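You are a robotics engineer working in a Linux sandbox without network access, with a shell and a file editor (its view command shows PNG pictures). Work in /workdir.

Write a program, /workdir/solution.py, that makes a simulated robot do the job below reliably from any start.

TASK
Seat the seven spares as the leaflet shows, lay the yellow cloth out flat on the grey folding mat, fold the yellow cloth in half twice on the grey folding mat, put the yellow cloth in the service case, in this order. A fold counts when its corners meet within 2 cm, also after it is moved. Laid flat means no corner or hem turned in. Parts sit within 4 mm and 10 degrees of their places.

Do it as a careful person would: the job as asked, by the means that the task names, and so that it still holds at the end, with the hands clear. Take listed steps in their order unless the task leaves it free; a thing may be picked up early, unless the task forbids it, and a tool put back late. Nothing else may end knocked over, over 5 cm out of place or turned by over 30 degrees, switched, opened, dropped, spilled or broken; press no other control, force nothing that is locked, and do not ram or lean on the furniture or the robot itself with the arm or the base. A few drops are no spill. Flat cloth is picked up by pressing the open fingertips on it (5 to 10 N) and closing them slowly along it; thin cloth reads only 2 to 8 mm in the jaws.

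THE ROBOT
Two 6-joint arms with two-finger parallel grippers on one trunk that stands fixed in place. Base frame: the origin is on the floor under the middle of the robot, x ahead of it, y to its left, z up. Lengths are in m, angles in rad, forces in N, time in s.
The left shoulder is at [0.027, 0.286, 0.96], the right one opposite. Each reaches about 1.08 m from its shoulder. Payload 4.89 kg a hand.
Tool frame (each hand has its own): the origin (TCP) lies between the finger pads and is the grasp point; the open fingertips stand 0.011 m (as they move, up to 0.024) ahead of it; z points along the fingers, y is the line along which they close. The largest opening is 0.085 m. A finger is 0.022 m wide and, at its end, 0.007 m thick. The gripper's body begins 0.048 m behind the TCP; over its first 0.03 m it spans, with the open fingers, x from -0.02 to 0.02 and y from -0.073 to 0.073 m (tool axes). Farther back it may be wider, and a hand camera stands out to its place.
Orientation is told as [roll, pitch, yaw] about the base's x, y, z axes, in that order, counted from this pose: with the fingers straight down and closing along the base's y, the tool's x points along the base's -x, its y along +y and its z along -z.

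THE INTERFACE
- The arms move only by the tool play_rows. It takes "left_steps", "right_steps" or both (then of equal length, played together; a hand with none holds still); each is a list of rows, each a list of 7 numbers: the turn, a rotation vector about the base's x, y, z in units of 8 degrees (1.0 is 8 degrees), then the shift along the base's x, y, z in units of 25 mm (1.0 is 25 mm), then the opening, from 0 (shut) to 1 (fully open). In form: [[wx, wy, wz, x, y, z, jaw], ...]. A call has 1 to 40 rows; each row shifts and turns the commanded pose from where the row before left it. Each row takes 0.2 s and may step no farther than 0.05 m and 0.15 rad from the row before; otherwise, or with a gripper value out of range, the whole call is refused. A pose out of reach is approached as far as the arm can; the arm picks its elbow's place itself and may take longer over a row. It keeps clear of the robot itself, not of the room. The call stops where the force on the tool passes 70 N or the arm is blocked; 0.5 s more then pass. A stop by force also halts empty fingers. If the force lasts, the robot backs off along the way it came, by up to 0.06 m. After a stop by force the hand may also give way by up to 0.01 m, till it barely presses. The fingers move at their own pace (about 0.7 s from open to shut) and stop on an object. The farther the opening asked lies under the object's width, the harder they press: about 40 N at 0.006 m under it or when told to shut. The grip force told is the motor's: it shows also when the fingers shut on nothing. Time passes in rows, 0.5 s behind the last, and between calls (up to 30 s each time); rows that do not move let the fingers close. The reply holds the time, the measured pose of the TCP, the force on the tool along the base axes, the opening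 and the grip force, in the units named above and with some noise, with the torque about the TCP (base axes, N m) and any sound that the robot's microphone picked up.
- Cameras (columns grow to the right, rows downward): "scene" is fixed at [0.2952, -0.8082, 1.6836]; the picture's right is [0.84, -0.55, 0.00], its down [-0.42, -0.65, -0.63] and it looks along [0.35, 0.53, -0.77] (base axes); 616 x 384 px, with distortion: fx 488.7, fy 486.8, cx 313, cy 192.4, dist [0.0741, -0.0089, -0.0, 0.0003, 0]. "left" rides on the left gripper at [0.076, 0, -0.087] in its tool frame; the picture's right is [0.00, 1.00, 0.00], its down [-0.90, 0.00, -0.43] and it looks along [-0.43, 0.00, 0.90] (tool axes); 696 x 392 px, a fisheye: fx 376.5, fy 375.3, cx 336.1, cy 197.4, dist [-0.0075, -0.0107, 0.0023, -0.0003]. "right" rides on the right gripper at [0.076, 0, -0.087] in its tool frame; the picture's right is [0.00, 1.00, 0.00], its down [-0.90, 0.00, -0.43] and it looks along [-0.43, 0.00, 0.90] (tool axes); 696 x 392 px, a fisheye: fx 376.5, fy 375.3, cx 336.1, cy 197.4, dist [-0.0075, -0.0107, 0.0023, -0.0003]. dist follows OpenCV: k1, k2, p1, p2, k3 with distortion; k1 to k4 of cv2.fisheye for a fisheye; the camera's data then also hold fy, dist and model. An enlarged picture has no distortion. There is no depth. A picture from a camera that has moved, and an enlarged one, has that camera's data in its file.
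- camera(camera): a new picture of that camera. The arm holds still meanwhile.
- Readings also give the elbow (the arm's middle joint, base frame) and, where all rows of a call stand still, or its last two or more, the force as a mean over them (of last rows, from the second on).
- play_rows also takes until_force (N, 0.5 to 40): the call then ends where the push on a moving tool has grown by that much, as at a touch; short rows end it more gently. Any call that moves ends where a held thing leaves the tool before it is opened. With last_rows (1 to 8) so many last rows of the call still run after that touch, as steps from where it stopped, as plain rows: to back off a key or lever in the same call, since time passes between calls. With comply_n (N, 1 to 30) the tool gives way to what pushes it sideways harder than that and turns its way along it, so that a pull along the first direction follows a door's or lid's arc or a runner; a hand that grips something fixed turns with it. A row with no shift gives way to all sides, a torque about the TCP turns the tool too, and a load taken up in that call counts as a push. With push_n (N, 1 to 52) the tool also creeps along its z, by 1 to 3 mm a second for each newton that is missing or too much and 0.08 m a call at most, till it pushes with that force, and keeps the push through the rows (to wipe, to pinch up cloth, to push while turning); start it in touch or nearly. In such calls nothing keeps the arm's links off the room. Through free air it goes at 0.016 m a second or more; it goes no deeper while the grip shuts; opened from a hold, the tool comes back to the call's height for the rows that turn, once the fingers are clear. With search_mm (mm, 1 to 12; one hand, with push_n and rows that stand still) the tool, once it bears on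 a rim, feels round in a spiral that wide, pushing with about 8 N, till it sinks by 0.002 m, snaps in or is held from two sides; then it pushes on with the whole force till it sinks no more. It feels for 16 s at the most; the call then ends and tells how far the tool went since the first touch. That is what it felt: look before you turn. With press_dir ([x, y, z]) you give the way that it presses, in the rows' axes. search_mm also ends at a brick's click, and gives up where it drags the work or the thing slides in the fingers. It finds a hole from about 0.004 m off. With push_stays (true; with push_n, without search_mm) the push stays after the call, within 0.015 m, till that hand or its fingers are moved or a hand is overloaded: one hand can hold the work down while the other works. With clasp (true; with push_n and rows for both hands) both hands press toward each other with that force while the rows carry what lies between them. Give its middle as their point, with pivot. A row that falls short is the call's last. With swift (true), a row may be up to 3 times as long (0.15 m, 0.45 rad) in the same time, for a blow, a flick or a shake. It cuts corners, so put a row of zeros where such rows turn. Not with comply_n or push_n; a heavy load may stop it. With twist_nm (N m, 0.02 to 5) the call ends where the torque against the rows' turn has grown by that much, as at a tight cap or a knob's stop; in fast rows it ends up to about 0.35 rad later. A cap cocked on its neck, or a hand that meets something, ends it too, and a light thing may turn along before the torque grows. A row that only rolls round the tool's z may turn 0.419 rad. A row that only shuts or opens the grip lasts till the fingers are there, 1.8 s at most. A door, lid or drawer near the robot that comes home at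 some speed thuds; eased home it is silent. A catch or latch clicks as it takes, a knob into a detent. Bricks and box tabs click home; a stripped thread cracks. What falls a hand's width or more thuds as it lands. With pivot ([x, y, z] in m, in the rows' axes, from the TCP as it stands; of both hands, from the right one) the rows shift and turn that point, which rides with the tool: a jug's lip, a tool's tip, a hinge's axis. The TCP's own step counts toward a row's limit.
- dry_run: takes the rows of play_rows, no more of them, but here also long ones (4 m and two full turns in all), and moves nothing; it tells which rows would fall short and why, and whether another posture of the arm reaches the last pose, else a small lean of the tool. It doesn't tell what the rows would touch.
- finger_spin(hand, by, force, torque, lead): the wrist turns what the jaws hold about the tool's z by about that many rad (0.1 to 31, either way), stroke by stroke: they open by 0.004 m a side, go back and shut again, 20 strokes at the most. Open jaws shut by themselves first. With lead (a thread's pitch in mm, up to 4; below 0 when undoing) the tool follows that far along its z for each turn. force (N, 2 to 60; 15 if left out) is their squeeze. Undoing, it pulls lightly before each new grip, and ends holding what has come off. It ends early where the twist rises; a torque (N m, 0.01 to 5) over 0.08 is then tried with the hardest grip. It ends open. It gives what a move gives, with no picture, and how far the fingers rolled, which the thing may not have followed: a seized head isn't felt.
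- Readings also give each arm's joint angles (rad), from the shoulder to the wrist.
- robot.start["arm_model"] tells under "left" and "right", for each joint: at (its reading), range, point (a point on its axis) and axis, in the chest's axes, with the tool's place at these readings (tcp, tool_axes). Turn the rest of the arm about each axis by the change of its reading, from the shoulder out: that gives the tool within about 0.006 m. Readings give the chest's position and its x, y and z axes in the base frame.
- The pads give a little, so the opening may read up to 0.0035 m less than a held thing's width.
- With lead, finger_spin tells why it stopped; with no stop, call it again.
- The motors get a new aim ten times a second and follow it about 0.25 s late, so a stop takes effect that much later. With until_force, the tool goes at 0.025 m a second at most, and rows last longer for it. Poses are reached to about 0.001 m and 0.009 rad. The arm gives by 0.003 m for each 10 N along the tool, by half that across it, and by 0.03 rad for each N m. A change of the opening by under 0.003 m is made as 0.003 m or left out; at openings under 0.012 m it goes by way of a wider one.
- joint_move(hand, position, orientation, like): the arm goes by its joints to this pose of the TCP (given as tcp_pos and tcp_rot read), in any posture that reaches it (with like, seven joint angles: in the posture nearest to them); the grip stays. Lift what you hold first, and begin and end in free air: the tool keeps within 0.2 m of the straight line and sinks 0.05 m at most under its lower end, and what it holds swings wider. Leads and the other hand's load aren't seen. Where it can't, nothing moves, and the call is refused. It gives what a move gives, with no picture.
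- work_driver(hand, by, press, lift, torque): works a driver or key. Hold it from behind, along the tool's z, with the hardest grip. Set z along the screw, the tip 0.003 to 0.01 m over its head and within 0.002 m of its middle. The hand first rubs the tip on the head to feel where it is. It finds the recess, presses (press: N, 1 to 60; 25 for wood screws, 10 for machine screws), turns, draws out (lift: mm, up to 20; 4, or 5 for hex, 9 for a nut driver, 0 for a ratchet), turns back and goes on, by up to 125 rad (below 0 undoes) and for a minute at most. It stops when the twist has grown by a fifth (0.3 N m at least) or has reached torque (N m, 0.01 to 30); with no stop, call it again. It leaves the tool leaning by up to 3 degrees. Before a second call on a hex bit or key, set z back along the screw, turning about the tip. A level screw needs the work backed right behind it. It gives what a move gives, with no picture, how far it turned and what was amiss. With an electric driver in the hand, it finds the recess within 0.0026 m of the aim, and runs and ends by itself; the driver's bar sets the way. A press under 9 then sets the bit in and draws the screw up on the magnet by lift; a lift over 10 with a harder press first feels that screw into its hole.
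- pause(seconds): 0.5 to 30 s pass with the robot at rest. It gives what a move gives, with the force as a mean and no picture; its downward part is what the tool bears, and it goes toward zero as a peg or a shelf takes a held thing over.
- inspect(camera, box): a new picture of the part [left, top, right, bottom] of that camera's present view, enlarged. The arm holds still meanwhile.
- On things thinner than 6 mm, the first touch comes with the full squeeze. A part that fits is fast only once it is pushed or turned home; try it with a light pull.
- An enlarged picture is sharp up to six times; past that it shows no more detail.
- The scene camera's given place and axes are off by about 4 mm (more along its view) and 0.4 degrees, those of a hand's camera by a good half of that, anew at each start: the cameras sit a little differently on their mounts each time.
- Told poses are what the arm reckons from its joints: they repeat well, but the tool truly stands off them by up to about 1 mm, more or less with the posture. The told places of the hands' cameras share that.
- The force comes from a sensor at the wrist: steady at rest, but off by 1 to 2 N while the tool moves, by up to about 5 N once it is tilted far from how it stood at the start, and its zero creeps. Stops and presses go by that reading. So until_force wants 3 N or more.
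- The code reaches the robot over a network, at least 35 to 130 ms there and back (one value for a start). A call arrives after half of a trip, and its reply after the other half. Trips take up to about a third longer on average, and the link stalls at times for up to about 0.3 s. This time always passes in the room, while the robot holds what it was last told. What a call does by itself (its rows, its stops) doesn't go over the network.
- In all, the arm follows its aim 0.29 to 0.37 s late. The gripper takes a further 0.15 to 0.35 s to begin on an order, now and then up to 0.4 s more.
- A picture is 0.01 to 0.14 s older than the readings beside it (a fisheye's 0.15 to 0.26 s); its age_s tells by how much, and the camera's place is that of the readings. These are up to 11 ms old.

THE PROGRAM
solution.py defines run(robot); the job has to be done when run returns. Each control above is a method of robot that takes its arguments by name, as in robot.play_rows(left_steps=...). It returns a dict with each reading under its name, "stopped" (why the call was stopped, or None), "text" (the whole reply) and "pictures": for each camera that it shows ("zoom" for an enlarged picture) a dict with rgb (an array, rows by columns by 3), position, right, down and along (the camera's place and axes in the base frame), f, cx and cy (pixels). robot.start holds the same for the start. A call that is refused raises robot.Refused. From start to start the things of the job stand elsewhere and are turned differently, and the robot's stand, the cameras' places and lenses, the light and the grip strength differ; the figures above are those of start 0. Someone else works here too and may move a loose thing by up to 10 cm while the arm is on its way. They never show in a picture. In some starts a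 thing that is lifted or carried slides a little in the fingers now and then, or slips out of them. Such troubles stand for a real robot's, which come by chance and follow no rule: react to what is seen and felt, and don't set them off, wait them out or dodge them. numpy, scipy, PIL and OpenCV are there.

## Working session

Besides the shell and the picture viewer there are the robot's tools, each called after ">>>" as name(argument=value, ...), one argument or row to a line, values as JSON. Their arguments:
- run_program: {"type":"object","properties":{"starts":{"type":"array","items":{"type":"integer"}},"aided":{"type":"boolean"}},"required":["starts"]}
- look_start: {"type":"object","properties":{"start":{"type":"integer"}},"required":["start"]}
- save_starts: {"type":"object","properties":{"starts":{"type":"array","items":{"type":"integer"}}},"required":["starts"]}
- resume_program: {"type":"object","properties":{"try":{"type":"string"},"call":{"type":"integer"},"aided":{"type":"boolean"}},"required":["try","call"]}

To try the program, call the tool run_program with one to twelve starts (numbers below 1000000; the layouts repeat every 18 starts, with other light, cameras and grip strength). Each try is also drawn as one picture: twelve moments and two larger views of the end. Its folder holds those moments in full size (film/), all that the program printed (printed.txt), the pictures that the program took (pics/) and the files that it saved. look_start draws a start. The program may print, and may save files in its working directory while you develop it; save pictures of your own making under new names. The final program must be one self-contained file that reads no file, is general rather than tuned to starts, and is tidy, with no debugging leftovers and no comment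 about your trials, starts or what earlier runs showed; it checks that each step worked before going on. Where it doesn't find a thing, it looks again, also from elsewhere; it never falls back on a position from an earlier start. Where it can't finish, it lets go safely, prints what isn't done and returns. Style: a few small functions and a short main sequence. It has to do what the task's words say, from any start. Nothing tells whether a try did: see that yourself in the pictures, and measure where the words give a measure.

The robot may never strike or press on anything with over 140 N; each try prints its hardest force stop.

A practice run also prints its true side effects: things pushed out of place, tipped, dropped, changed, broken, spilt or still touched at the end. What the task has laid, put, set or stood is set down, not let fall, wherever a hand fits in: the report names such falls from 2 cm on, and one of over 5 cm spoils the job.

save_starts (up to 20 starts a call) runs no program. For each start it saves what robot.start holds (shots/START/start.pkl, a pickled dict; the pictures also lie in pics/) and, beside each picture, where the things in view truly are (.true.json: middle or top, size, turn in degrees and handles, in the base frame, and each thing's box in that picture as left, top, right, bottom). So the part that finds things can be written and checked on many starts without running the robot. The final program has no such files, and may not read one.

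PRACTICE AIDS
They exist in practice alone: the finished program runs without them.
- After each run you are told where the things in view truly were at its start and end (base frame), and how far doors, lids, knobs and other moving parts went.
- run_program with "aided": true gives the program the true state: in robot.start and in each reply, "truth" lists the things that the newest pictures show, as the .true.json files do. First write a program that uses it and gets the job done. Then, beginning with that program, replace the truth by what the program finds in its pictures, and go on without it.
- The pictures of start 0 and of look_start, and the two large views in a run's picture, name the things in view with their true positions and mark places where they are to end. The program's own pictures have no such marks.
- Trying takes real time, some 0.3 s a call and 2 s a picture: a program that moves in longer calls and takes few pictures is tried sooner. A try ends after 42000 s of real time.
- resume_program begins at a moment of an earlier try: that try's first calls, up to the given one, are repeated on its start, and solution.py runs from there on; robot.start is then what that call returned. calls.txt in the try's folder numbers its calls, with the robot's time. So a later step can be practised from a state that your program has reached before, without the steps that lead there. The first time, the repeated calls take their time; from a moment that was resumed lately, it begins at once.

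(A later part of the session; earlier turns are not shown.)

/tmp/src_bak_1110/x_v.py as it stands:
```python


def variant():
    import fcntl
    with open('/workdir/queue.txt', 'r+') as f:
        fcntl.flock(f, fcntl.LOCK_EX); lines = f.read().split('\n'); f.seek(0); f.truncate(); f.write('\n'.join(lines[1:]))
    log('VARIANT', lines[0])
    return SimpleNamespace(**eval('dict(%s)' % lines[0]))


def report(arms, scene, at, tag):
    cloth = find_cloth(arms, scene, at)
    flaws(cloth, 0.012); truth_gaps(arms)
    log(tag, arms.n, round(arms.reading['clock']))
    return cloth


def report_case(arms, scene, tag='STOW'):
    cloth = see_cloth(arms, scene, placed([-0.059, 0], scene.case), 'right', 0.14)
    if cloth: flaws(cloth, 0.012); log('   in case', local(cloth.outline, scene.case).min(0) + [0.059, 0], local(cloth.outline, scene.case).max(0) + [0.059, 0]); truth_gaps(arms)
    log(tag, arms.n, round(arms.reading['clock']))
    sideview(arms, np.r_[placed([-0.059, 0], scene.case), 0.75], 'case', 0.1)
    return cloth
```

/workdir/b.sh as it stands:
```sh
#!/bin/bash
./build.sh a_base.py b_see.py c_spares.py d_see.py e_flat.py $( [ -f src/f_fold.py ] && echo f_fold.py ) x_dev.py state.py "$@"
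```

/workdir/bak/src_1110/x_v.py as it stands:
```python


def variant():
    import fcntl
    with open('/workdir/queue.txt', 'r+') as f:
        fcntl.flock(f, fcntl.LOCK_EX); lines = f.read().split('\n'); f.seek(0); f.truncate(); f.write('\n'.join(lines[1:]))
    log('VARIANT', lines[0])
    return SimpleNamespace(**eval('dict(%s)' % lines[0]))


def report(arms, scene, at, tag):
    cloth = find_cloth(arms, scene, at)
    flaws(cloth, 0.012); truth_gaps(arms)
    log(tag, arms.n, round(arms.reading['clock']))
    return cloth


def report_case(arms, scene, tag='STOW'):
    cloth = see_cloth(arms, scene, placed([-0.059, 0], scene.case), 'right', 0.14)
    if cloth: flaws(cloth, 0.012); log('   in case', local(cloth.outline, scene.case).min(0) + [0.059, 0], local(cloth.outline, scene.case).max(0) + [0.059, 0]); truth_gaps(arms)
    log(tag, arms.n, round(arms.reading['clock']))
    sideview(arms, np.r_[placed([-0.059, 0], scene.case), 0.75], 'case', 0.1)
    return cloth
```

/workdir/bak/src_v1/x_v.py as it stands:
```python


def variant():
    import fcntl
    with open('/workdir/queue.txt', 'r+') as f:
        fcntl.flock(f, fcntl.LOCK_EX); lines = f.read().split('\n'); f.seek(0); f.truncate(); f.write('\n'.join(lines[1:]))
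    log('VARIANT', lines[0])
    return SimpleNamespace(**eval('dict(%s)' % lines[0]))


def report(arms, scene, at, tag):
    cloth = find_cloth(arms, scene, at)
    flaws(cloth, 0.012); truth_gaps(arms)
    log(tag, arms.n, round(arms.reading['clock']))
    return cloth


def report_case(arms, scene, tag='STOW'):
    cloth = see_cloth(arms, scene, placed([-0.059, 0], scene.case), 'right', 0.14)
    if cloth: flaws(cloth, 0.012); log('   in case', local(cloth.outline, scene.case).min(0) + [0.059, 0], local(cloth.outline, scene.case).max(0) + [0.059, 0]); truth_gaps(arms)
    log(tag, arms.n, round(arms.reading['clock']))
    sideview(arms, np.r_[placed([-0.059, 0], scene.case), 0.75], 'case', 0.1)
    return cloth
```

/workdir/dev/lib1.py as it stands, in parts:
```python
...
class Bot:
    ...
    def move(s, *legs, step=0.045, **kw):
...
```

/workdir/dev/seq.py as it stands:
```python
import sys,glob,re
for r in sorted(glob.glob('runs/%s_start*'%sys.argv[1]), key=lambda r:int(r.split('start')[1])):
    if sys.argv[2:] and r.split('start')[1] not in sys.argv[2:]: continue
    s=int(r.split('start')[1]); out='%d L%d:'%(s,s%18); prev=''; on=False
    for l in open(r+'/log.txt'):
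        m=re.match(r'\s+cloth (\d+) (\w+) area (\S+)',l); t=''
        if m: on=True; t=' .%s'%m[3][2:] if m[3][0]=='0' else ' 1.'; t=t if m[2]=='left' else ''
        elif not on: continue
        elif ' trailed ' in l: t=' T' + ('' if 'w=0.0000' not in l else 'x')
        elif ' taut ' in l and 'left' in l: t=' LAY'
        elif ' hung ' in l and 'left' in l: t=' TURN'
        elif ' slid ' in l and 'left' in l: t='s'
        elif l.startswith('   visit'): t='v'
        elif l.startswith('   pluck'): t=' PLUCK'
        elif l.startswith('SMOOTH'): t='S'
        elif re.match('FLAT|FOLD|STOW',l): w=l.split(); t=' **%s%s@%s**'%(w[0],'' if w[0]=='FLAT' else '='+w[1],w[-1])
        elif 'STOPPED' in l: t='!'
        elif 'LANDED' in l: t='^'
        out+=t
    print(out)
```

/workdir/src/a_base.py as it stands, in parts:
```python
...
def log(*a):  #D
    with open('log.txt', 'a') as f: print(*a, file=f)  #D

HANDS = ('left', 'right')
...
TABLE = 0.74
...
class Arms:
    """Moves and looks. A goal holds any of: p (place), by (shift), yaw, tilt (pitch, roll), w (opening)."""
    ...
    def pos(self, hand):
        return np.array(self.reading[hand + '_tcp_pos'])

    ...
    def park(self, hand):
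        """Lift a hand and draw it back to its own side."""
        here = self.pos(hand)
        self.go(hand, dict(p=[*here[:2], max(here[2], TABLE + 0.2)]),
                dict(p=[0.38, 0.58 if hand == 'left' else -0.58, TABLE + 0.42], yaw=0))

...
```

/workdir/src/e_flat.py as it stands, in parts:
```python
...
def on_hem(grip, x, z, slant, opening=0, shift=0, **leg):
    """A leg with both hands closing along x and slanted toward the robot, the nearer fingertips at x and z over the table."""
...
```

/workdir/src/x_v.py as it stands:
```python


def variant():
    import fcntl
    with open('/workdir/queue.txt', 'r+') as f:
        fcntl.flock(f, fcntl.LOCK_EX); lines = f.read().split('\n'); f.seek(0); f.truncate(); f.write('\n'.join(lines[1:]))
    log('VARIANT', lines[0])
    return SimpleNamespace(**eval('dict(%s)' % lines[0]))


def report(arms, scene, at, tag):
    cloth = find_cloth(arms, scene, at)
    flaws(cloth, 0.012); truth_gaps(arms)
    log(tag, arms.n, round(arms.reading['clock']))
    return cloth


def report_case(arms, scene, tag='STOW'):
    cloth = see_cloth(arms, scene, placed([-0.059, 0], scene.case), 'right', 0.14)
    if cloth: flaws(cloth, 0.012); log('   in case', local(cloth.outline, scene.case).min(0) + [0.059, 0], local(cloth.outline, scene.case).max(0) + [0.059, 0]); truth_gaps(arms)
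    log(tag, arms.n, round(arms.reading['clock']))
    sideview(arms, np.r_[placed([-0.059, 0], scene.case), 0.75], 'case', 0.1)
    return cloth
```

View /tmp/a.png

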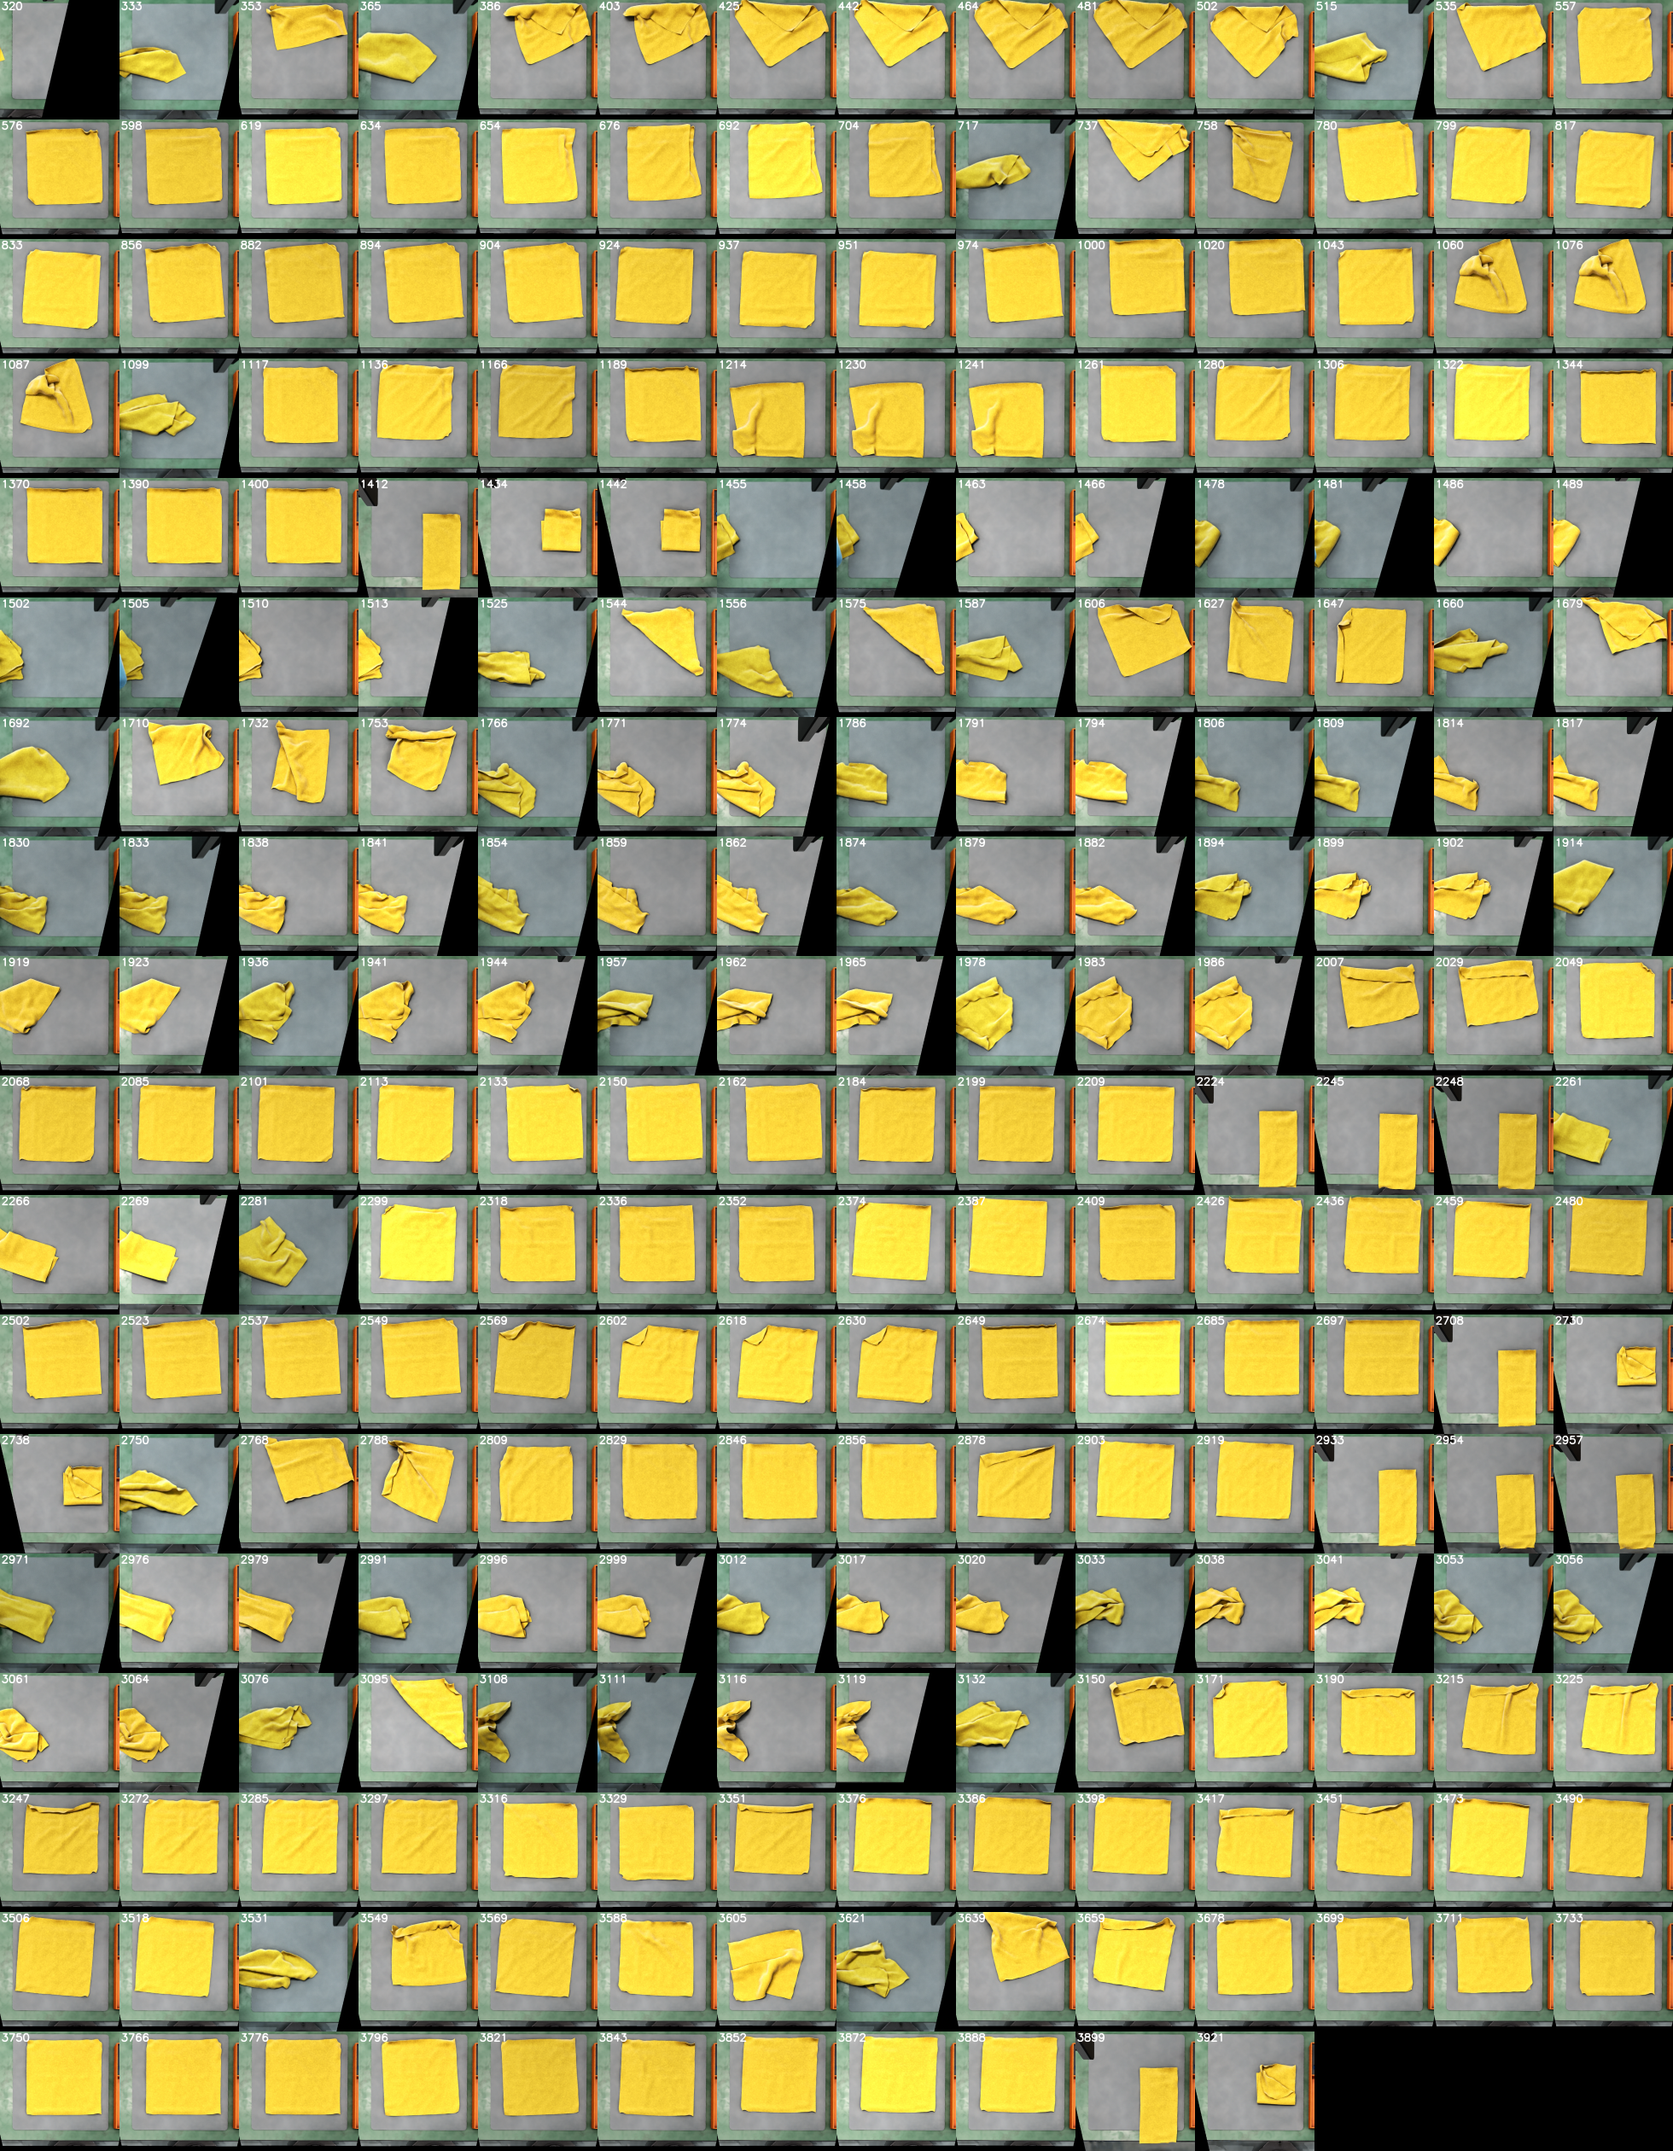

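```bash
cd /workdir && for r in runs/147_start* runs/133_start*; do s=${r##*start}; echo -n "L$((s%18)): "; grep -o 'faces[0-9]* *[lr].*w=[0-9.]*' $r/log.txt | sed 's/ *left.*w=/ /; s/faces[0-9]* *right.*w=/,/' | tr '\n' ' '; echo; done; cat > src/m_k1.py <<'EOF'


def run(robot):
    arms = Arms(robot)
    arms.move({hand: dict(by=[0, 0, TABLE + 0.46 - arms.pos(hand)[2]]) for hand in HANDS})
    arms.park('right'); arms.park('left')
    brink = 0.27
    for hand, ys in ('left', (0.26, 0.12)), ('right', (0.03,)):
        for y in ys:
            arms.move(on_hem({hand: (y, 0)}, brink + 0.1, 0.2, 0, 0.06), on_hem({hand: (y, 0)}, brink, 0.08, 0, 0.06))
            for pitch in -60, -45, -30, 0, 30, 45, 60:
                best, why = None, ''
                lo, hi = -1, 13
                while hi - lo > 1:
                    k = (lo + hi) // 2
                    rows, _ = arms.rows([on_hem({hand: (y, pitch)}, brink - 0.028, 0.03, 0, 0.05), on_hem({hand: (y, pitch)}, brink - 0.028, -0.015, 5 * k, 0.05)], 0.2)
                    text = robot.dry_run(**{h + '_steps': rows[h] for h in rows})['text']
                    if 'fall short' in text: hi, why = k, text
                    else: lo = k
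                log(hand, y, pitch, 'slant', 5 * lo, why.replace('\n', ' | ')[:330])
        arms.move(on_hem({hand: (y, 0)}, brink + 0.1, 0.2, 0, 0.06))
        arms.park(hand)
EOF
./b.sh x_v.py m_k1.py
```

```text
L0: faces45 0.0099 ,0.0020 faces45 0.0017 ,0.0017 faces45 0.0027 ,0.0027 
L1: faces60 0.0016 ,0.0016 faces60 0.0016 ,0.0016 faces60 0.0023 ,0.0023 
L2: faces35 0.0020 ,0.0017 faces40 0.0017 ,0.0020 faces35 0.0024 ,0.0024 
L3: faces60 0.0015 ,0.0015 faces60 0.0015 ,0.0011 faces60 0.0024 ,0.0024 
L6: faces60 0.0016 ,0.0020 faces60 0.0016 ,0.0016 faces60 0.0024 ,0.0024 
L8: faces60 0.0020 ,0.0016 faces60 0.0016 ,0.0016 faces60 0.0016 ,0.0016 faces60 0.0024 ,0.0024 
L10: faces45 0.0017 ,0.0020 faces45 0.0017 ,0.0017 faces45 0.0017 ,0.0017 faces45 0.0025 ,0.0025 
L11: faces45 0.0015 ,0.0019 faces45 0.0087 ,0.0015 faces45 0.0015 ,0.0019 faces45 0.0019 ,0.0015 faces45 0.0023 ,0.0023 
L12: faces60 0.0014 ,0.0014 faces60 0.0014 ,0.0014 faces60 0.0025 ,0.0025 
L13: faces55 0.0016 ,0.0020 faces55 0.0016 ,0.0016 faces60 0.0023 ,0.0029 
L14: faces40 0.0019 ,0.0016 faces40 0.0043 ,0.0097 faces45 0.0016 ,0.0019 faces35 0.0019 ,0.0089 faces45 0.0027 ,0.0024 
L17: faces5 0.0109 ,0.0028 faces5 0.0066 ,0.0038 
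L1: faces45 0.0020 ,0.0016 faces45 0.0016 ,0.0016 faces45 0.0016 ,0.0020 faces45 0.0016 ,0.0020 faces45 0.0020 ,0.0020 faces45 0.0020 ,0.0016 
L3: faces45 0.0020 ,0.0025 faces45 0.0017 ,0.0020 faces45 0.0025 ,0.0020 faces45 0.0017 ,0.0017 faces45 0.0025 ,0.0031 
L6: faces45 0.0015 ,0.0015 faces45 0.0015 ,0.0015 faces45 0.0024 ,0.0024 
L8: faces45 0.0028 ,0.0020 faces45 0.0016 ,0.0016 faces45 0.0028 ,0.0092 faces45 0.0084 ,0.0016 faces45 0.0016 ,0.0016 faces45 0.0024 ,0.0024 
L10: faces45 0.0015 ,0.0015 faces45 0.0020 ,0.0015 faces45 0.0015 ,0.0015 faces45 0.0024 ,0.0020 faces45 0.0015 ,0.0015 faces45 0.0020 ,0.0020 
L11: faces45 0.0020 ,0.0020 faces45 0.0105 ,0.0017 faces45 0.0020 ,0.0024 faces45 0.0017 ,0.0017 faces45 0.0020 ,0.0017 faces45 0.0020 ,0.0017 faces45 0.0017 ,0.0105 
L13: faces45 0.0015 ,0.0015 faces45 0.0015 ,0.0015 faces45 0.0019 ,0.0019 faces45 0.0015 ,0.0015 faces45 0.0022 ,0.0015 
L15: faces45 0.0014 ,0.0014 faces45 0.0014 ,0.0014 faces45 0.0025 ,0.0025 
L16: faces45 0.0021 ,0.0021 faces45 0.0105 ,0.0015 faces45 0.0015 ,0.0015 faces45 0.0015 ,0.0021 faces45 0.0015 ,0.0015 
L17: faces5 0.0041 ,0.0035 
L2: faces40 0.0015 ,0.0020 faces40 0.0015 ,0.0015 faces35 0.0027 ,0.0024 
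L9: faces45 0.0016 ,0.0016 faces45 0.0016 ,0.0020 faces45 0.0016 ,0.0016 faces45 0.0028 ,0.0024 
1764 solution.py
```

>>> run_program(
  starts=[17],
  aided=true,
)

```text
start 17: the program ran to its end; ended at 40 s after 87 calls; force stops 0; side effects: none; picture: runs/149_start17/film.png
truly, at the start (base frame, m): oil bottle middle [0.477, -0.294, 0.782], turned -4.0 degrees; grease pot middle [0.381, -0.353, 0.762], turned -58.0 degrees; filter cartridge middle [0.485, -0.496, 0.764], turned 82.0 degrees; spare relay middle [0.562, -0.474, 0.762], turned 3.0 degrees; shock absorber middle [0.65, -0.379, 0.77], turned -166.0 degrees; suction cup middle [0.568, -0.39, 0.761], turned 111.0 degrees; suction cup middle [0.623, -0.282, 0.761], turned -71.0 degrees; yellow cloth middle [0.442, 0.478, 0.756], its own corners [[0.406, 0.552, 0.741], [0.406, 0.464, 0.743], [0.455, 0.348, 0.741], [0.505, 0.466, 0.747]], 23% lying open; grey folding mat top [0.488, 0.143, 0.742], turned -90.0 degrees; case top [0.411, -0.15, 0.744], turned -90.0 degrees; service case middle [0.47, -0.15, 0.752], turned -90.0 degrees; leaflet middle [0.81, -0.159, 0.873], turned -91.0 degrees
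truly, at the end (base frame, m): oil bottle middle [0.477, -0.294, 0.782], turned -4.0 degrees; grease pot middle [0.381, -0.353, 0.762], turned -58.0 degrees; filter cartridge middle [0.485, -0.496, 0.764], turned 82.0 degrees; spare relay middle [0.562, -0.474, 0.762], turned 3.0 degrees; shock absorber middle [0.65, -0.379, 0.77], turned -166.0 degrees; suction cup middle [0.568, -0.39, 0.761], turned 111.0 degrees; suction cup middle [0.623, -0.282, 0.761], turned -71.0 degrees; yellow cloth middle [0.442, 0.478, 0.756], its own corners [[0.406, 0.552, 0.741], [0.406, 0.464, 0.743], [0.455, 0.348, 0.741], [0.505, 0.466, 0.747]], 23% lying open; grey folding mat top [0.488, 0.143, 0.742], turned -90.0 degrees; case top [0.411, -0.15, 0.744], turned -90.0 degrees
```

```bash
cd /workdir; cat runs/149_start17/log.txt
```

```text
left 0.26 -60 slant 40 left hand would fall short: row 16 (row 16: the arm would meet the robot's body; short by 0.006 m and 0.105 rad; no clear posture reaches the last pose from here; it does with the tool turned by [-0.157, 0.122, 0.157] rad about the base axes)
left 0.26 -45 slant 25 left hand would fall short: row 12 (row 12: the arm would meet the robot's body; short by 0.005 m and 0.07 rad; no clear posture reaches the last pose from here; it does with the tool turned by [-0.087, 0.192, 0.157] rad about the base axes)
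left 0.26 -30 slant 25 left hand would fall short: row 10 (row 10: the arm would meet the robot's body; short by 0.007 m and 0.105 rad; no clear posture reaches the last pose from here; it does with the tool turned by [-0.07, 0.227, 0.122] rad about the base axes)
left 0.26 0 slant -5 left hand would fall short: row 1, 2 (row 1: the arm would meet the robot's body; short by 0.009 m and 0.0 rad; no clear posture reaches the last pose from here; it does with the tool turned by [0.0, 0.262, 0.0] rad about the base axes)
left 0.26 30 slant -5 left hand would fall short: row 3, 4, 5, 6 (row 3: the arm would meet the robot's body; short by 0.011 m and 0.105 rad; another posture of the arm reaches the last pose)
left 0.26 45 slant -5 left hand would fall short: row 3, 4, 5, 6, 7, 8 (row 3: the arm would meet the robot's body; short by 0.008 m and 0.105 rad; another posture of the arm reaches the last pose)
left 0.26 60 slant -5 left hand would fall short: row 3, 4, 5, 6, 7, 8, 9, 10 (row 3: the arm would meet the robot's body; short by 0.006 m and 0.087 rad; no clear posture reaches the last pose from here; it does with the tool turned by [0.0, 0.14, -0.227] rad about the base axes)
left 0.12 -60 slant 40 left hand would fall short: row 16 (row 16: the arm would meet the robot's body; short by 0.006 m and 0.105 rad; no clear posture reaches the last pose from here; it does with the tool turned by [-0.157, 0.122, 0.157] rad about the base axes)
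left 0.12 -45 slant 25 left hand would fall short: row 12 (row 12: the arm would meet the robot's body; short by 0.005 m and 0.07 rad; no clear posture reaches the last pose from here; it does with the tool turned by [-0.087, 0.192, 0.157] rad about the base axes)
left 0.12 -30 slant 25 left hand would fall short: row 10 (row 10: the arm would meet the robot's body; short by 0.007 m and 0.105 rad; no clear posture reaches the last pose from here; it does with the tool turned by [-0.07, 0.227, 0.122] rad about the base axes)
left 0.12 0 slant 25 left hand would fall short: row 6 (row 6: the arm would meet the robot's body; short by 0.007 m and 0.087 rad; no clear posture reaches the last pose from here; it does with the tool turned by [0.0, 0.262, 0.0] rad about the base axes)
left 0.12 30 slant -5 left hand would fall short: row 5, 6 (row 5: the arm would meet the robot's body; short by 0.005 m and 0.052 rad; no clear posture reaches the last pose from here; it does with the tool turned by [0.0, 0.227, -0.122] rad about the base axes)
left 0.12 45 slant -5 left hand would fall short: row 6, 7, 8 (row 6: the arm would meet the robot's body; short by 0.008 m and 0.105 rad; another posture of the arm reaches the last pose)
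left 0.12 60 slant -5 left hand would fall short: row 6, 7, 8, 9, 10 (row 6: the arm would meet the robot's body; short by 0.007 m and 0.122 rad; another posture of the arm reaches the last pose)
right 0.03 -60 slant -5 right hand would fall short: row 9 (row 9: the arm would meet the other arm; short by 0.006 m and 0.087 rad; another posture of the arm reaches the last pose)
right 0.03 -45 slant 5 right hand would fall short: row 9 (row 9: the arm would meet the other arm; short by 0.018 m and 0.07 rad; no clear posture reaches the last pose from here; it does with the tool turned by [-0.157, 0.122, -0.157] rad about the base axes)
right 0.03 -30 slant 25 right hand would fall short: row 10 (row 10: the arm would meet the robot's body; short by 0.007 m and 0.087 rad; no clear posture reaches the last pose from here; it does with the tool turned by [0.07, 0.227, -0.122] rad about the base axes)
right 0.03 0 slant 25 right hand would fall short: row 6 (row 6: the arm would meet the robot's body; short by 0.006 m and 0.087 rad; no clear posture reaches the last pose from here; it does with the tool turned by [-0.157, 0.192, -0.087] rad about the base axes)
right 0.03 30 slant 25 right hand would fall short: row 9 (row 9: the arm would meet the robot's body; short by 0.007 m and 0.087 rad; no clear posture reaches the last pose from here; it does with the tool turned by [-0.209, 0.157, -0.017] rad about the base axes)
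right 0.03 45 slant 15 right hand would fall short: row 9 (row 9: the arm would meet the robot's body; short by 0.006 m and 0.052 rad; no clear posture reaches the last pose from here; it does with the tool turned by [-0.244, 0.0, -0.087] rad about the base axes)
right 0.03 60 slant -5 right hand would fall short: row 9 (row 9: the arm would meet the robot's body; short by 0.042 m and 0.0 rad; another posture of the arm reaches the last pose)
```

```bash
cd /workdir && cat > src/m_k1.py <<'EOF'


def run(robot):
    arms = Arms(robot)
    arms.move({hand: dict(by=[0, 0, TABLE + 0.46 - arms.pos(hand)[2]]) for hand in HANDS})
    arms.park('right'); arms.park('left')
    brink = 0.27
    for (yl, yr), pairs in ((0.118, 0.016), [(0, 25), (0, 30), (0, 35), (5, 20), (5, 25), (5, 30), (10, 15), (10, 20), (10, 25), (15, 15), (15, 20)]), ((0.25, 0.015), [(-15, 5), (-20, 5), (-20, 15), (-25, 15), (-25, 25), (-30, 25), (-35, 30)]):
        g = dict(left=(yl, pairs[4][0]), right=(yr, pairs[4][1]))
        arms.move(on_hem(g, brink + 0.1, 0.25, 0, 0.06), on_hem(g, brink + 0.02, 0.08, 0, 0.06))
        for pl, pr in pairs:
            g = dict(left=(yl, pl), right=(yr, pr))
            for x, z, w in (-0.036, -0.024, 0.06), (-0.002, 0.004, 0.004):
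                why, lo, hi = '', -1, 23
                while hi - lo > 1:
                    k = (lo + hi) // 2
                    rows, _ = arms.rows([on_hem(g, brink + 0.02, 0.05, 0, w), on_hem(g, brink + x, 0.03, 2 * k, w), on_hem(g, brink + x, z, 2 * k, w)], 0.2)
                    text = robot.dry_run(**{h + '_steps': rows[h] for h in rows})['text']
                    if 'fall short' in text: hi, why = k, text
                    else: lo = k
                import re
                log(yl, yr, pl, pr, x, 'slant', 2 * lo, re.findall(r'(\w+) hand would fall short.*?would meet (.*?);', why))
        arms.move(on_hem(g, brink + 0.1, 0.25, 0, 0.06))
EOF
./b.sh x_v.py m_k1.py
```

```text
1765 solution.py
```

>>> run_program(
  starts=[17],
  aided=true,
)

```text
start 17: the program ran to its end; ended at 42 s after 169 calls; force stops 0; side effects: none; picture: runs/150_start17/film.png
truly, at the start (base frame, m): oil bottle middle [0.477, -0.294, 0.782], turned -4.0 degrees; grease pot middle [0.381, -0.353, 0.762], turned -58.0 degrees; filter cartridge middle [0.485, -0.496, 0.764], turned 82.0 degrees; spare relay middle [0.562, -0.474, 0.762], turned 3.0 degrees; shock absorber middle [0.65, -0.379, 0.77], turned -166.0 degrees; suction cup middle [0.568, -0.39, 0.761], turned 111.0 degrees; suction cup middle [0.623, -0.282, 0.761], turned -71.0 degrees; yellow cloth middle [0.442, 0.478, 0.756], its own corners [[0.406, 0.552, 0.741], [0.406, 0.464, 0.743], [0.455, 0.348, 0.741], [0.505, 0.466, 0.747]], 23% lying open; grey folding mat top [0.488, 0.143, 0.742], turned -90.0 degrees; case top [0.411, -0.15, 0.744], turned -90.0 degrees; service case middle [0.47, -0.15, 0.752], turned -90.0 degrees; leaflet middle [0.81, -0.159, 0.873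], turned -91.0 degrees
truly, at the end (base frame, m): oil bottle middle [0.477, -0.294, 0.782], turned -4.0 degrees; grease pot middle [0.381, -0.353, 0.762], turned -58.0 degrees; filter cartridge middle [0.485, -0.496, 0.764], turned 82.0 degrees; spare relay middle [0.562, -0.474, 0.762], turned 3.0 degrees; shock absorber middle [0.65, -0.379, 0.77], turned -166.0 degrees; suction cup middle [0.568, -0.39, 0.761], turned 111.0 degrees; suction cup middle [0.623, -0.282, 0.761], turned -71.0 degrees; yellow cloth middle [0.442, 0.478, 0.756], its own corners [[0.406, 0.552, 0.741], [0.406, 0.464, 0.743], [0.455, 0.348, 0.741], [0.505, 0.466, 0.747]], 23% lying open; grey folding mat top [0.488, 0.143, 0.742], turned -90.0 degrees; case top [0.411, -0.15, 0.744], turned -90.0 degrees; service case middle [0.47, -0.15, 0.752], turned -90.0 degrees
```

```bash
cd /workdir; cat runs/150_start17/log.txt
```

```text
0.118 0.016 0 25 -0.036 slant 20 [('left', "the robot's body"), ('right', "the robot's body")]
0.118 0.016 0 25 -0.002 slant 28 [('left', "the robot's body"), ('right', "the robot's body")]
0.118 0.016 0 30 -0.036 slant 20 [('left', "the robot's body"), ('right', "the robot's body")]
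0.118 0.016 0 30 -0.002 slant 28 [('left', "the robot's body"), ('right', "the robot's body")]
0.118 0.016 0 35 -0.036 slant 20 [('left', "the robot's body")]
0.118 0.016 0 35 -0.002 slant 28 [('left', "the robot's body"), ('right', "the robot's body")]
0.118 0.016 5 20 -0.036 slant 20 [('left', "the robot's body"), ('right', "the robot's body")]
0.118 0.016 5 20 -0.002 slant 28 [('left', "the robot's body"), ('right', "the robot's body")]
0.118 0.016 5 25 -0.036 slant 20 [('left', "the robot's body"), ('right', "the robot's body")]
0.118 0.016 5 25 -0.002 slant 28 [('left', "the robot's body"), ('right', "the robot's body")]
0.118 0.016 5 30 -0.036 slant 20 [('left', "the robot's body"), ('right', "the robot's body")]
0.118 0.016 5 30 -0.002 slant 28 [('left', "the robot's body"), ('right', "the robot's body")]
0.118 0.016 10 15 -0.036 slant 20 [('left', "the robot's body"), ('right', "the robot's body")]
0.118 0.016 10 15 -0.002 slant 22 [('left', "the robot's body")]
0.118 0.016 10 20 -0.036 slant 18 [('left', "the robot's body")]
0.118 0.016 10 20 -0.002 slant 22 [('left', "the robot's body")]
0.118 0.016 10 25 -0.036 slant 18 [('left', "the robot's body")]
0.118 0.016 10 25 -0.002 slant 22 [('left', "the robot's body")]
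0.118 0.016 15 15 -0.036 slant 10 [('left', "the robot's body")]
0.118 0.016 15 15 -0.002 slant 10 [('left', "the robot's body")]
0.118 0.016 15 20 -0.036 slant 10 [('left', "the robot's body")]
0.118 0.016 15 20 -0.002 slant 10 [('left', "the robot's body")]
0.25 0.015 -15 5 -0.036 slant 10 [('left', "the robot's body")]
0.25 0.015 -15 5 -0.002 slant 14 [('left', "the robot's body")]
0.25 0.015 -20 5 -0.036 slant 18 [('left', "the robot's body")]
0.25 0.015 -20 5 -0.002 slant 22 [('left', "the robot's body")]
0.25 0.015 -20 15 -0.036 slant 18 [('left', "the robot's body")]
0.25 0.015 -20 15 -0.002 slant 22 [('left', "the robot's body")]
0.25 0.015 -25 15 -0.036 slant 20 [('left', "the robot's body"), ('right', "the robot's body")]
0.25 0.015 -25 15 -0.002 slant 28 [('left', "the robot's body"), ('right', "the robot's body")]
0.25 0.015 -25 25 -0.036 slant 20 [('left', "the robot's body"), ('right', "the robot's body")]
0.25 0.015 -25 25 -0.002 slant 28 [('left', "the robot's body"), ('right', "the robot's body")]
0.25 0.015 -30 25 -0.036 slant 20 [('left', "the robot's body"), ('right', "the robot's body")]
0.25 0.015 -30 25 -0.002 slant 28 [('left', "the robot's body"), ('right', "the robot's body")]
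0.25 0.015 -35 30 -0.036 slant 20 [('left', "the robot's body"), ('right', "the robot's body")]
0.25 0.015 -35 30 -0.002 slant 28 [('left', "the robot's body"), ('right', "the robot's body")]
```

```bash
cd /workdir && for r in 133_start143 144_start125 144_start161; do echo == $r; grep -B4 -m2 LANDED runs/$r/log.txt | cut -c1-220; done; for r in 133 144 147; do python3 dev/seq.py $r | grep -v L17 | cut -c1-200 | sed 's/\*\*FOLD1.*//'; done; grep -h STOPPED runs/144_start125/log.txt runs/144_start161/log.txt runs/147_start179/log.txt | cut -c1-150
```

```text
== 133_start143
   cloth 281 left area 0.61 0.61 [[0.567, -0.052, 0.741], [0.631, 0.048, 0.743], [0.689, 0.261, 0.758], [0.492, 0.192, 0.745]]
   pair 3.1 [0.4927 0.1921] [ 0.5663 -0.0499] {'left': (np.float64(-108.3213300929392), np.float64(0.0)), 'right': (np.float64(87.15547556625344), np.float64(2.0))}
   edge left [1.2]
   edge right [-2.8]
   LANDED HIGH
--
   cloth 300 left area 0.60 0.61 [[0.567, -0.052, 0.741], [0.631, 0.048, 0.743], [0.689, 0.261, 0.758], [0.492, 0.192, 0.745]]
   pair 11.0 [0.493 0.193] [ 0.5661 -0.0497] {'left': (np.float64(-108.55432713910875), np.float64(0.0)), 'right': (np.float64(87.5853838402447), np.float64(2.0))}
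   edge left [1.2]
   edge right [-2.8]
   LANDED HIGH
== 144_start125
   cloth 115 left area 0.71 0.68 [[0.42, 0.208, 0.743], [0.503, -0.048, 0.75], [0.575, 0.074, 0.755], [0.627, 0.255, 0.769]]
   pair 1.5 [0.42   0.2069] [ 0.5037 -0.0509] {'left': (np.float64(-119.18695341178397), np.float64(0.0)), 'right': (np.float64(93.11876315709429), np.float64(2.0))}
   edge left [0.4]
   edge right [-4.8]
   LANDED HIGH
--
   cloth 131 left area 0.71 0.68 [[0.42, 0.208, 0.743], [0.503, -0.048, 0.75], [0.575, 0.074, 0.755], [0.627, 0.255, 0.769]]
   pair 9.5 [0.4199 0.2071] [ 0.5038 -0.0509] {'left': (np.float64(-119.12293090877779), np.float64(0.0)), 'right': (np.float64(93.34736889431775), np.float64(2.0))}
   edge left [0.4]
   edge right [-4.4]
   LANDED HIGH
== 144_start161
   cloth 101 left area 0.60 0.59 [[0.637, 0.223, 0.763], [0.462, 0.214, 0.752], [0.532, -0.046, 0.741], [0.575, 0.059, 0.744]]
   pair 3.6 [0.4626 0.2125] [ 0.5286 -0.0451] {'left': (np.float64(-129.02563887726), np.float64(0.0)), 'right': (np.float64(100.5564609895871), np.float64(1.5))}
   edge left [1.6]
   edge right [-2.]
   LANDED HIGH
127 L1: .21 T .31 T .33 T .47 T .39 T .45 T .42 T .50 T .39 T LAY .94ss TURN 1.vvv 1.v 1.v! 1.Ss TURN 1.vv! 1.v 1.v 1.Ss TURN 1.vv 1.v 1.Ss TURN 1.v 1.S **FLAT@1277** .53 
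129 L3: .18 T .27 T .29 T .34 T .44 T LAY .94ss TURN 1.vvv 1.vvv 1.vv 1.Ss TURN 1.S **FLAT@943** .51 
132 L6: .23 T .37 T .50 T LAY .41 T .38 T LAY .90ss TURN 1.v 1.v 1.Ss TURN 1.v 1.v 1.S **FLAT@844** .52 
134 L8: .20 T LAY .35 T LAY .74 .74 LAY .90s TURN 1.v 1.Ss TURN 1.v 1.vv 1.S **FLAT@775** .52 
136 L10: .28 T .37 T .27 T .40 T LAY .42 T LAY .88s TURN 1.Ss TURN 1.v 1.v 1.Ss TURN 1.S **FLAT@927** .52 
137 L11: .24 T .32 T LAY .75s TURN 1.Ss TURN 1.v! 1.S **FLAT@623** .52 
139 L13: .27 T .41 T .35 T .40 T LAY .62s .61 LAY .34 T LAY .66 LAY .88s TURN .92s TURN .90s TURN .91s TURN .90s .85 T LAY .81s .92 LAY .86s TURN .89 T LAY .42 T .39 T LAY .38 T .32 T .39 T .29 T LAY
141 L15: .25 T .41 T LAY .93s TURN 1.v 1.Ss TURN 1.v 1.v 1.S **FLAT@725** .52 
142 L16: .29 T .31 T .33 T .52 T .44 T .28 T! LAY .29 T LAY .41 T LAY .79s TURN 1.v 1.v 1.v 1.Ss TURN 1.vvv 1.v 1.S **FLAT@1050** .52 
146 L2: .29 T .44 T LAY .64s TURN .98v!v .98Ss TURN 1.S **FLAT@692** .52 
153 L9: .23 .21 T .32 T .44 T .42 T LAY .92ss TURN 1.v 1.Ss TURN 1.v 1.Sss TURN 1.S **FLAT@870** .51 
144 L0: .16 .16 T .32! T .26 T .10 .10 T .49 T LAY .70 LAY .69 LAY .47 T .26 .25 .29 T .23 .29 T .32 T LAY .59 LAY .58 LAY
145 L1: .20 T .32 T .37 T LAY .65 LAY .87s TURN 1.Ss TURN 1.v 1.v 1.S **FLAT@400** .52 
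147 L3: .19 T .36 T LAY .97s TURN 1.v! 1.vv 1.Ss TURN 1.S **FLAT@348** .51 
148 L4: .24 T .39 T .36 T .42 T LAY .68 LAY .98s TURN 1.Sss TURN 1.v 1.vv 1.Ss TURN 1.S **FLAT@566** .52 
149 L5: .28 T LAY .95s TURN 1.v! 1.v 1.vv 1.Sss TURN .99vv 1.Ss TURN 1.vv 1.v 1.S **FLAT@462**! .52 
151 L7: .30 T LAY .75s TURN .97vvv .99vv 1.v 1.Ss TURN 1.v 1.S **FLAT@394** .52 
152 L8: .20 T .40 T LAY .57 LAY .82s TURN 1.v 1.v 1.Sss TURN 1.S **FLAT@374** .52 
157 L13: .27 T LAY .59 LAY .92s TURN 1.v .99Ss TURN .99v!vv .95v .95Ss TURN 1.S **FLAT@433**! .51 
158 L14: .19 T .45 T .30 T .34 T .36 T LAY .68s .64 LAY .76 LAY 1.s TURN 1.v 1.v 1.Sss TURN 1.vv 1.vv 1.v 1.Ss! TURN 1.v 1.v 1.v 1.S **FLAT@764** .51 
160 L16: .30 T .33 T .40 T LAY .73ss TURN .98vv! .98v .99Sss TURN 1.v 1.v 1.S **FLAT@447** .52 
162 L0: .20 T .37 T LAY .68s TURN .96v .96vv .97Ss TURN 1.S **FLAT@662** .52 
163 L1: .20 T .30 T .32 T .41 T .33 T .35 T .38 T LAY .88s TURN 1.v 1.vv 1.v 1.Ss TURN 1.v 1.v 1.S **FLAT@966** .52 
164 L2: .28 T LAY .64 LAY .93s TURN 1.vv 1.v 1.v 1.Ss TURN 1.v 1.v 1.S **FLAT@737** .52 
165 L3: .19 T .34 T LAY .91ss TURN 1.v 1.Ss TURN 1.v 1.S **FLAT@751** .52 
168 L6: .23 T .34 T! LAY .57 LAY .98ss TURN 1.vv 1.Ss TURN 1.v 1.S **FLAT@732** .52 
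170 L8: .19 T LAY .36 T .35 .35 T .38 T .52 T LAY .71s .85 LAY .89ss TURN .91vvvvv .90Ss .72 T LAY .73s TURN .99vv .99v .99Ss TURN 1.S **FLAT@1196** .51 
172 L10: .28 T LAY 1.ss TURN 1.v 1.vv 1.v! 1.Ss TURN .96vv .95Ss TURN 1.v 1.v 1.S **FLAT@791** .52 
173 L11: .24 T .37 T .50 T LAY .78 LAY .64s TURN 1.v 1.v! 1.Sss TURN 1.v 1.Ss TURN 1.vv 1.Ss TURN 1.v 1.S **FLAT@938** .52 
174 L12: .28 T LAY .87s TURN 1.v! 1.v 1.v 1.Ss TURN 1.S **FLAT@668** .52 
175 L13: .27 T .65 .65 LAY .97s TURN 1.v 1.vv 1.Ss TURN 1.v 1.S **FLAT@851** .52 
176 L14: .19 T .49 T .44 T LAY .66 LAY .85s TURN .89v .87v .88vv .86Sss TURN .89v!vvv .90vv!v .90vv .89S T .39 T .51 T .45 T .67 LAY .62^ .62 LAY .68 T LAY .89ss TURN 1.vv 1.vvv 1.v 1.Ss TURN 1.v 1.S 
  STOPPED 311 stopped in row 3 (right hand): the held thing left the tool; the commanded pose is now the measured one
  STOPPED 315 stopped in row 3 (right hand): the held thing left the tool; the commanded pose is now the measured one
  STOPPED 371 stopped in row 3 (right hand): the held thing left the tool; the commanded pose is now the measured one
  STOPPED 213 stopped in row 3 (right hand): the held thing left the tool; the commanded pose is now the measured one
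  STOPPED 339 stopped in row 3 (left hand): the held thing left the tool; the commanded pose is now the measured one
  STOPPED 383 stopped in row 3 (left hand): the held thing left the tool; the commanded pose is now the measured one
  STOPPED 417 stopped in row 3 (right hand): the held thing left the tool; the commanded pose is now the measured one
  STOPPED 507 stopped in row 3 (left hand): the held thing left the tool; the commanded pose is now the measured one
  STOPPED 560 stopped in row 3 (left hand): the held thing left the tool; the commanded pose is now the measured one
```

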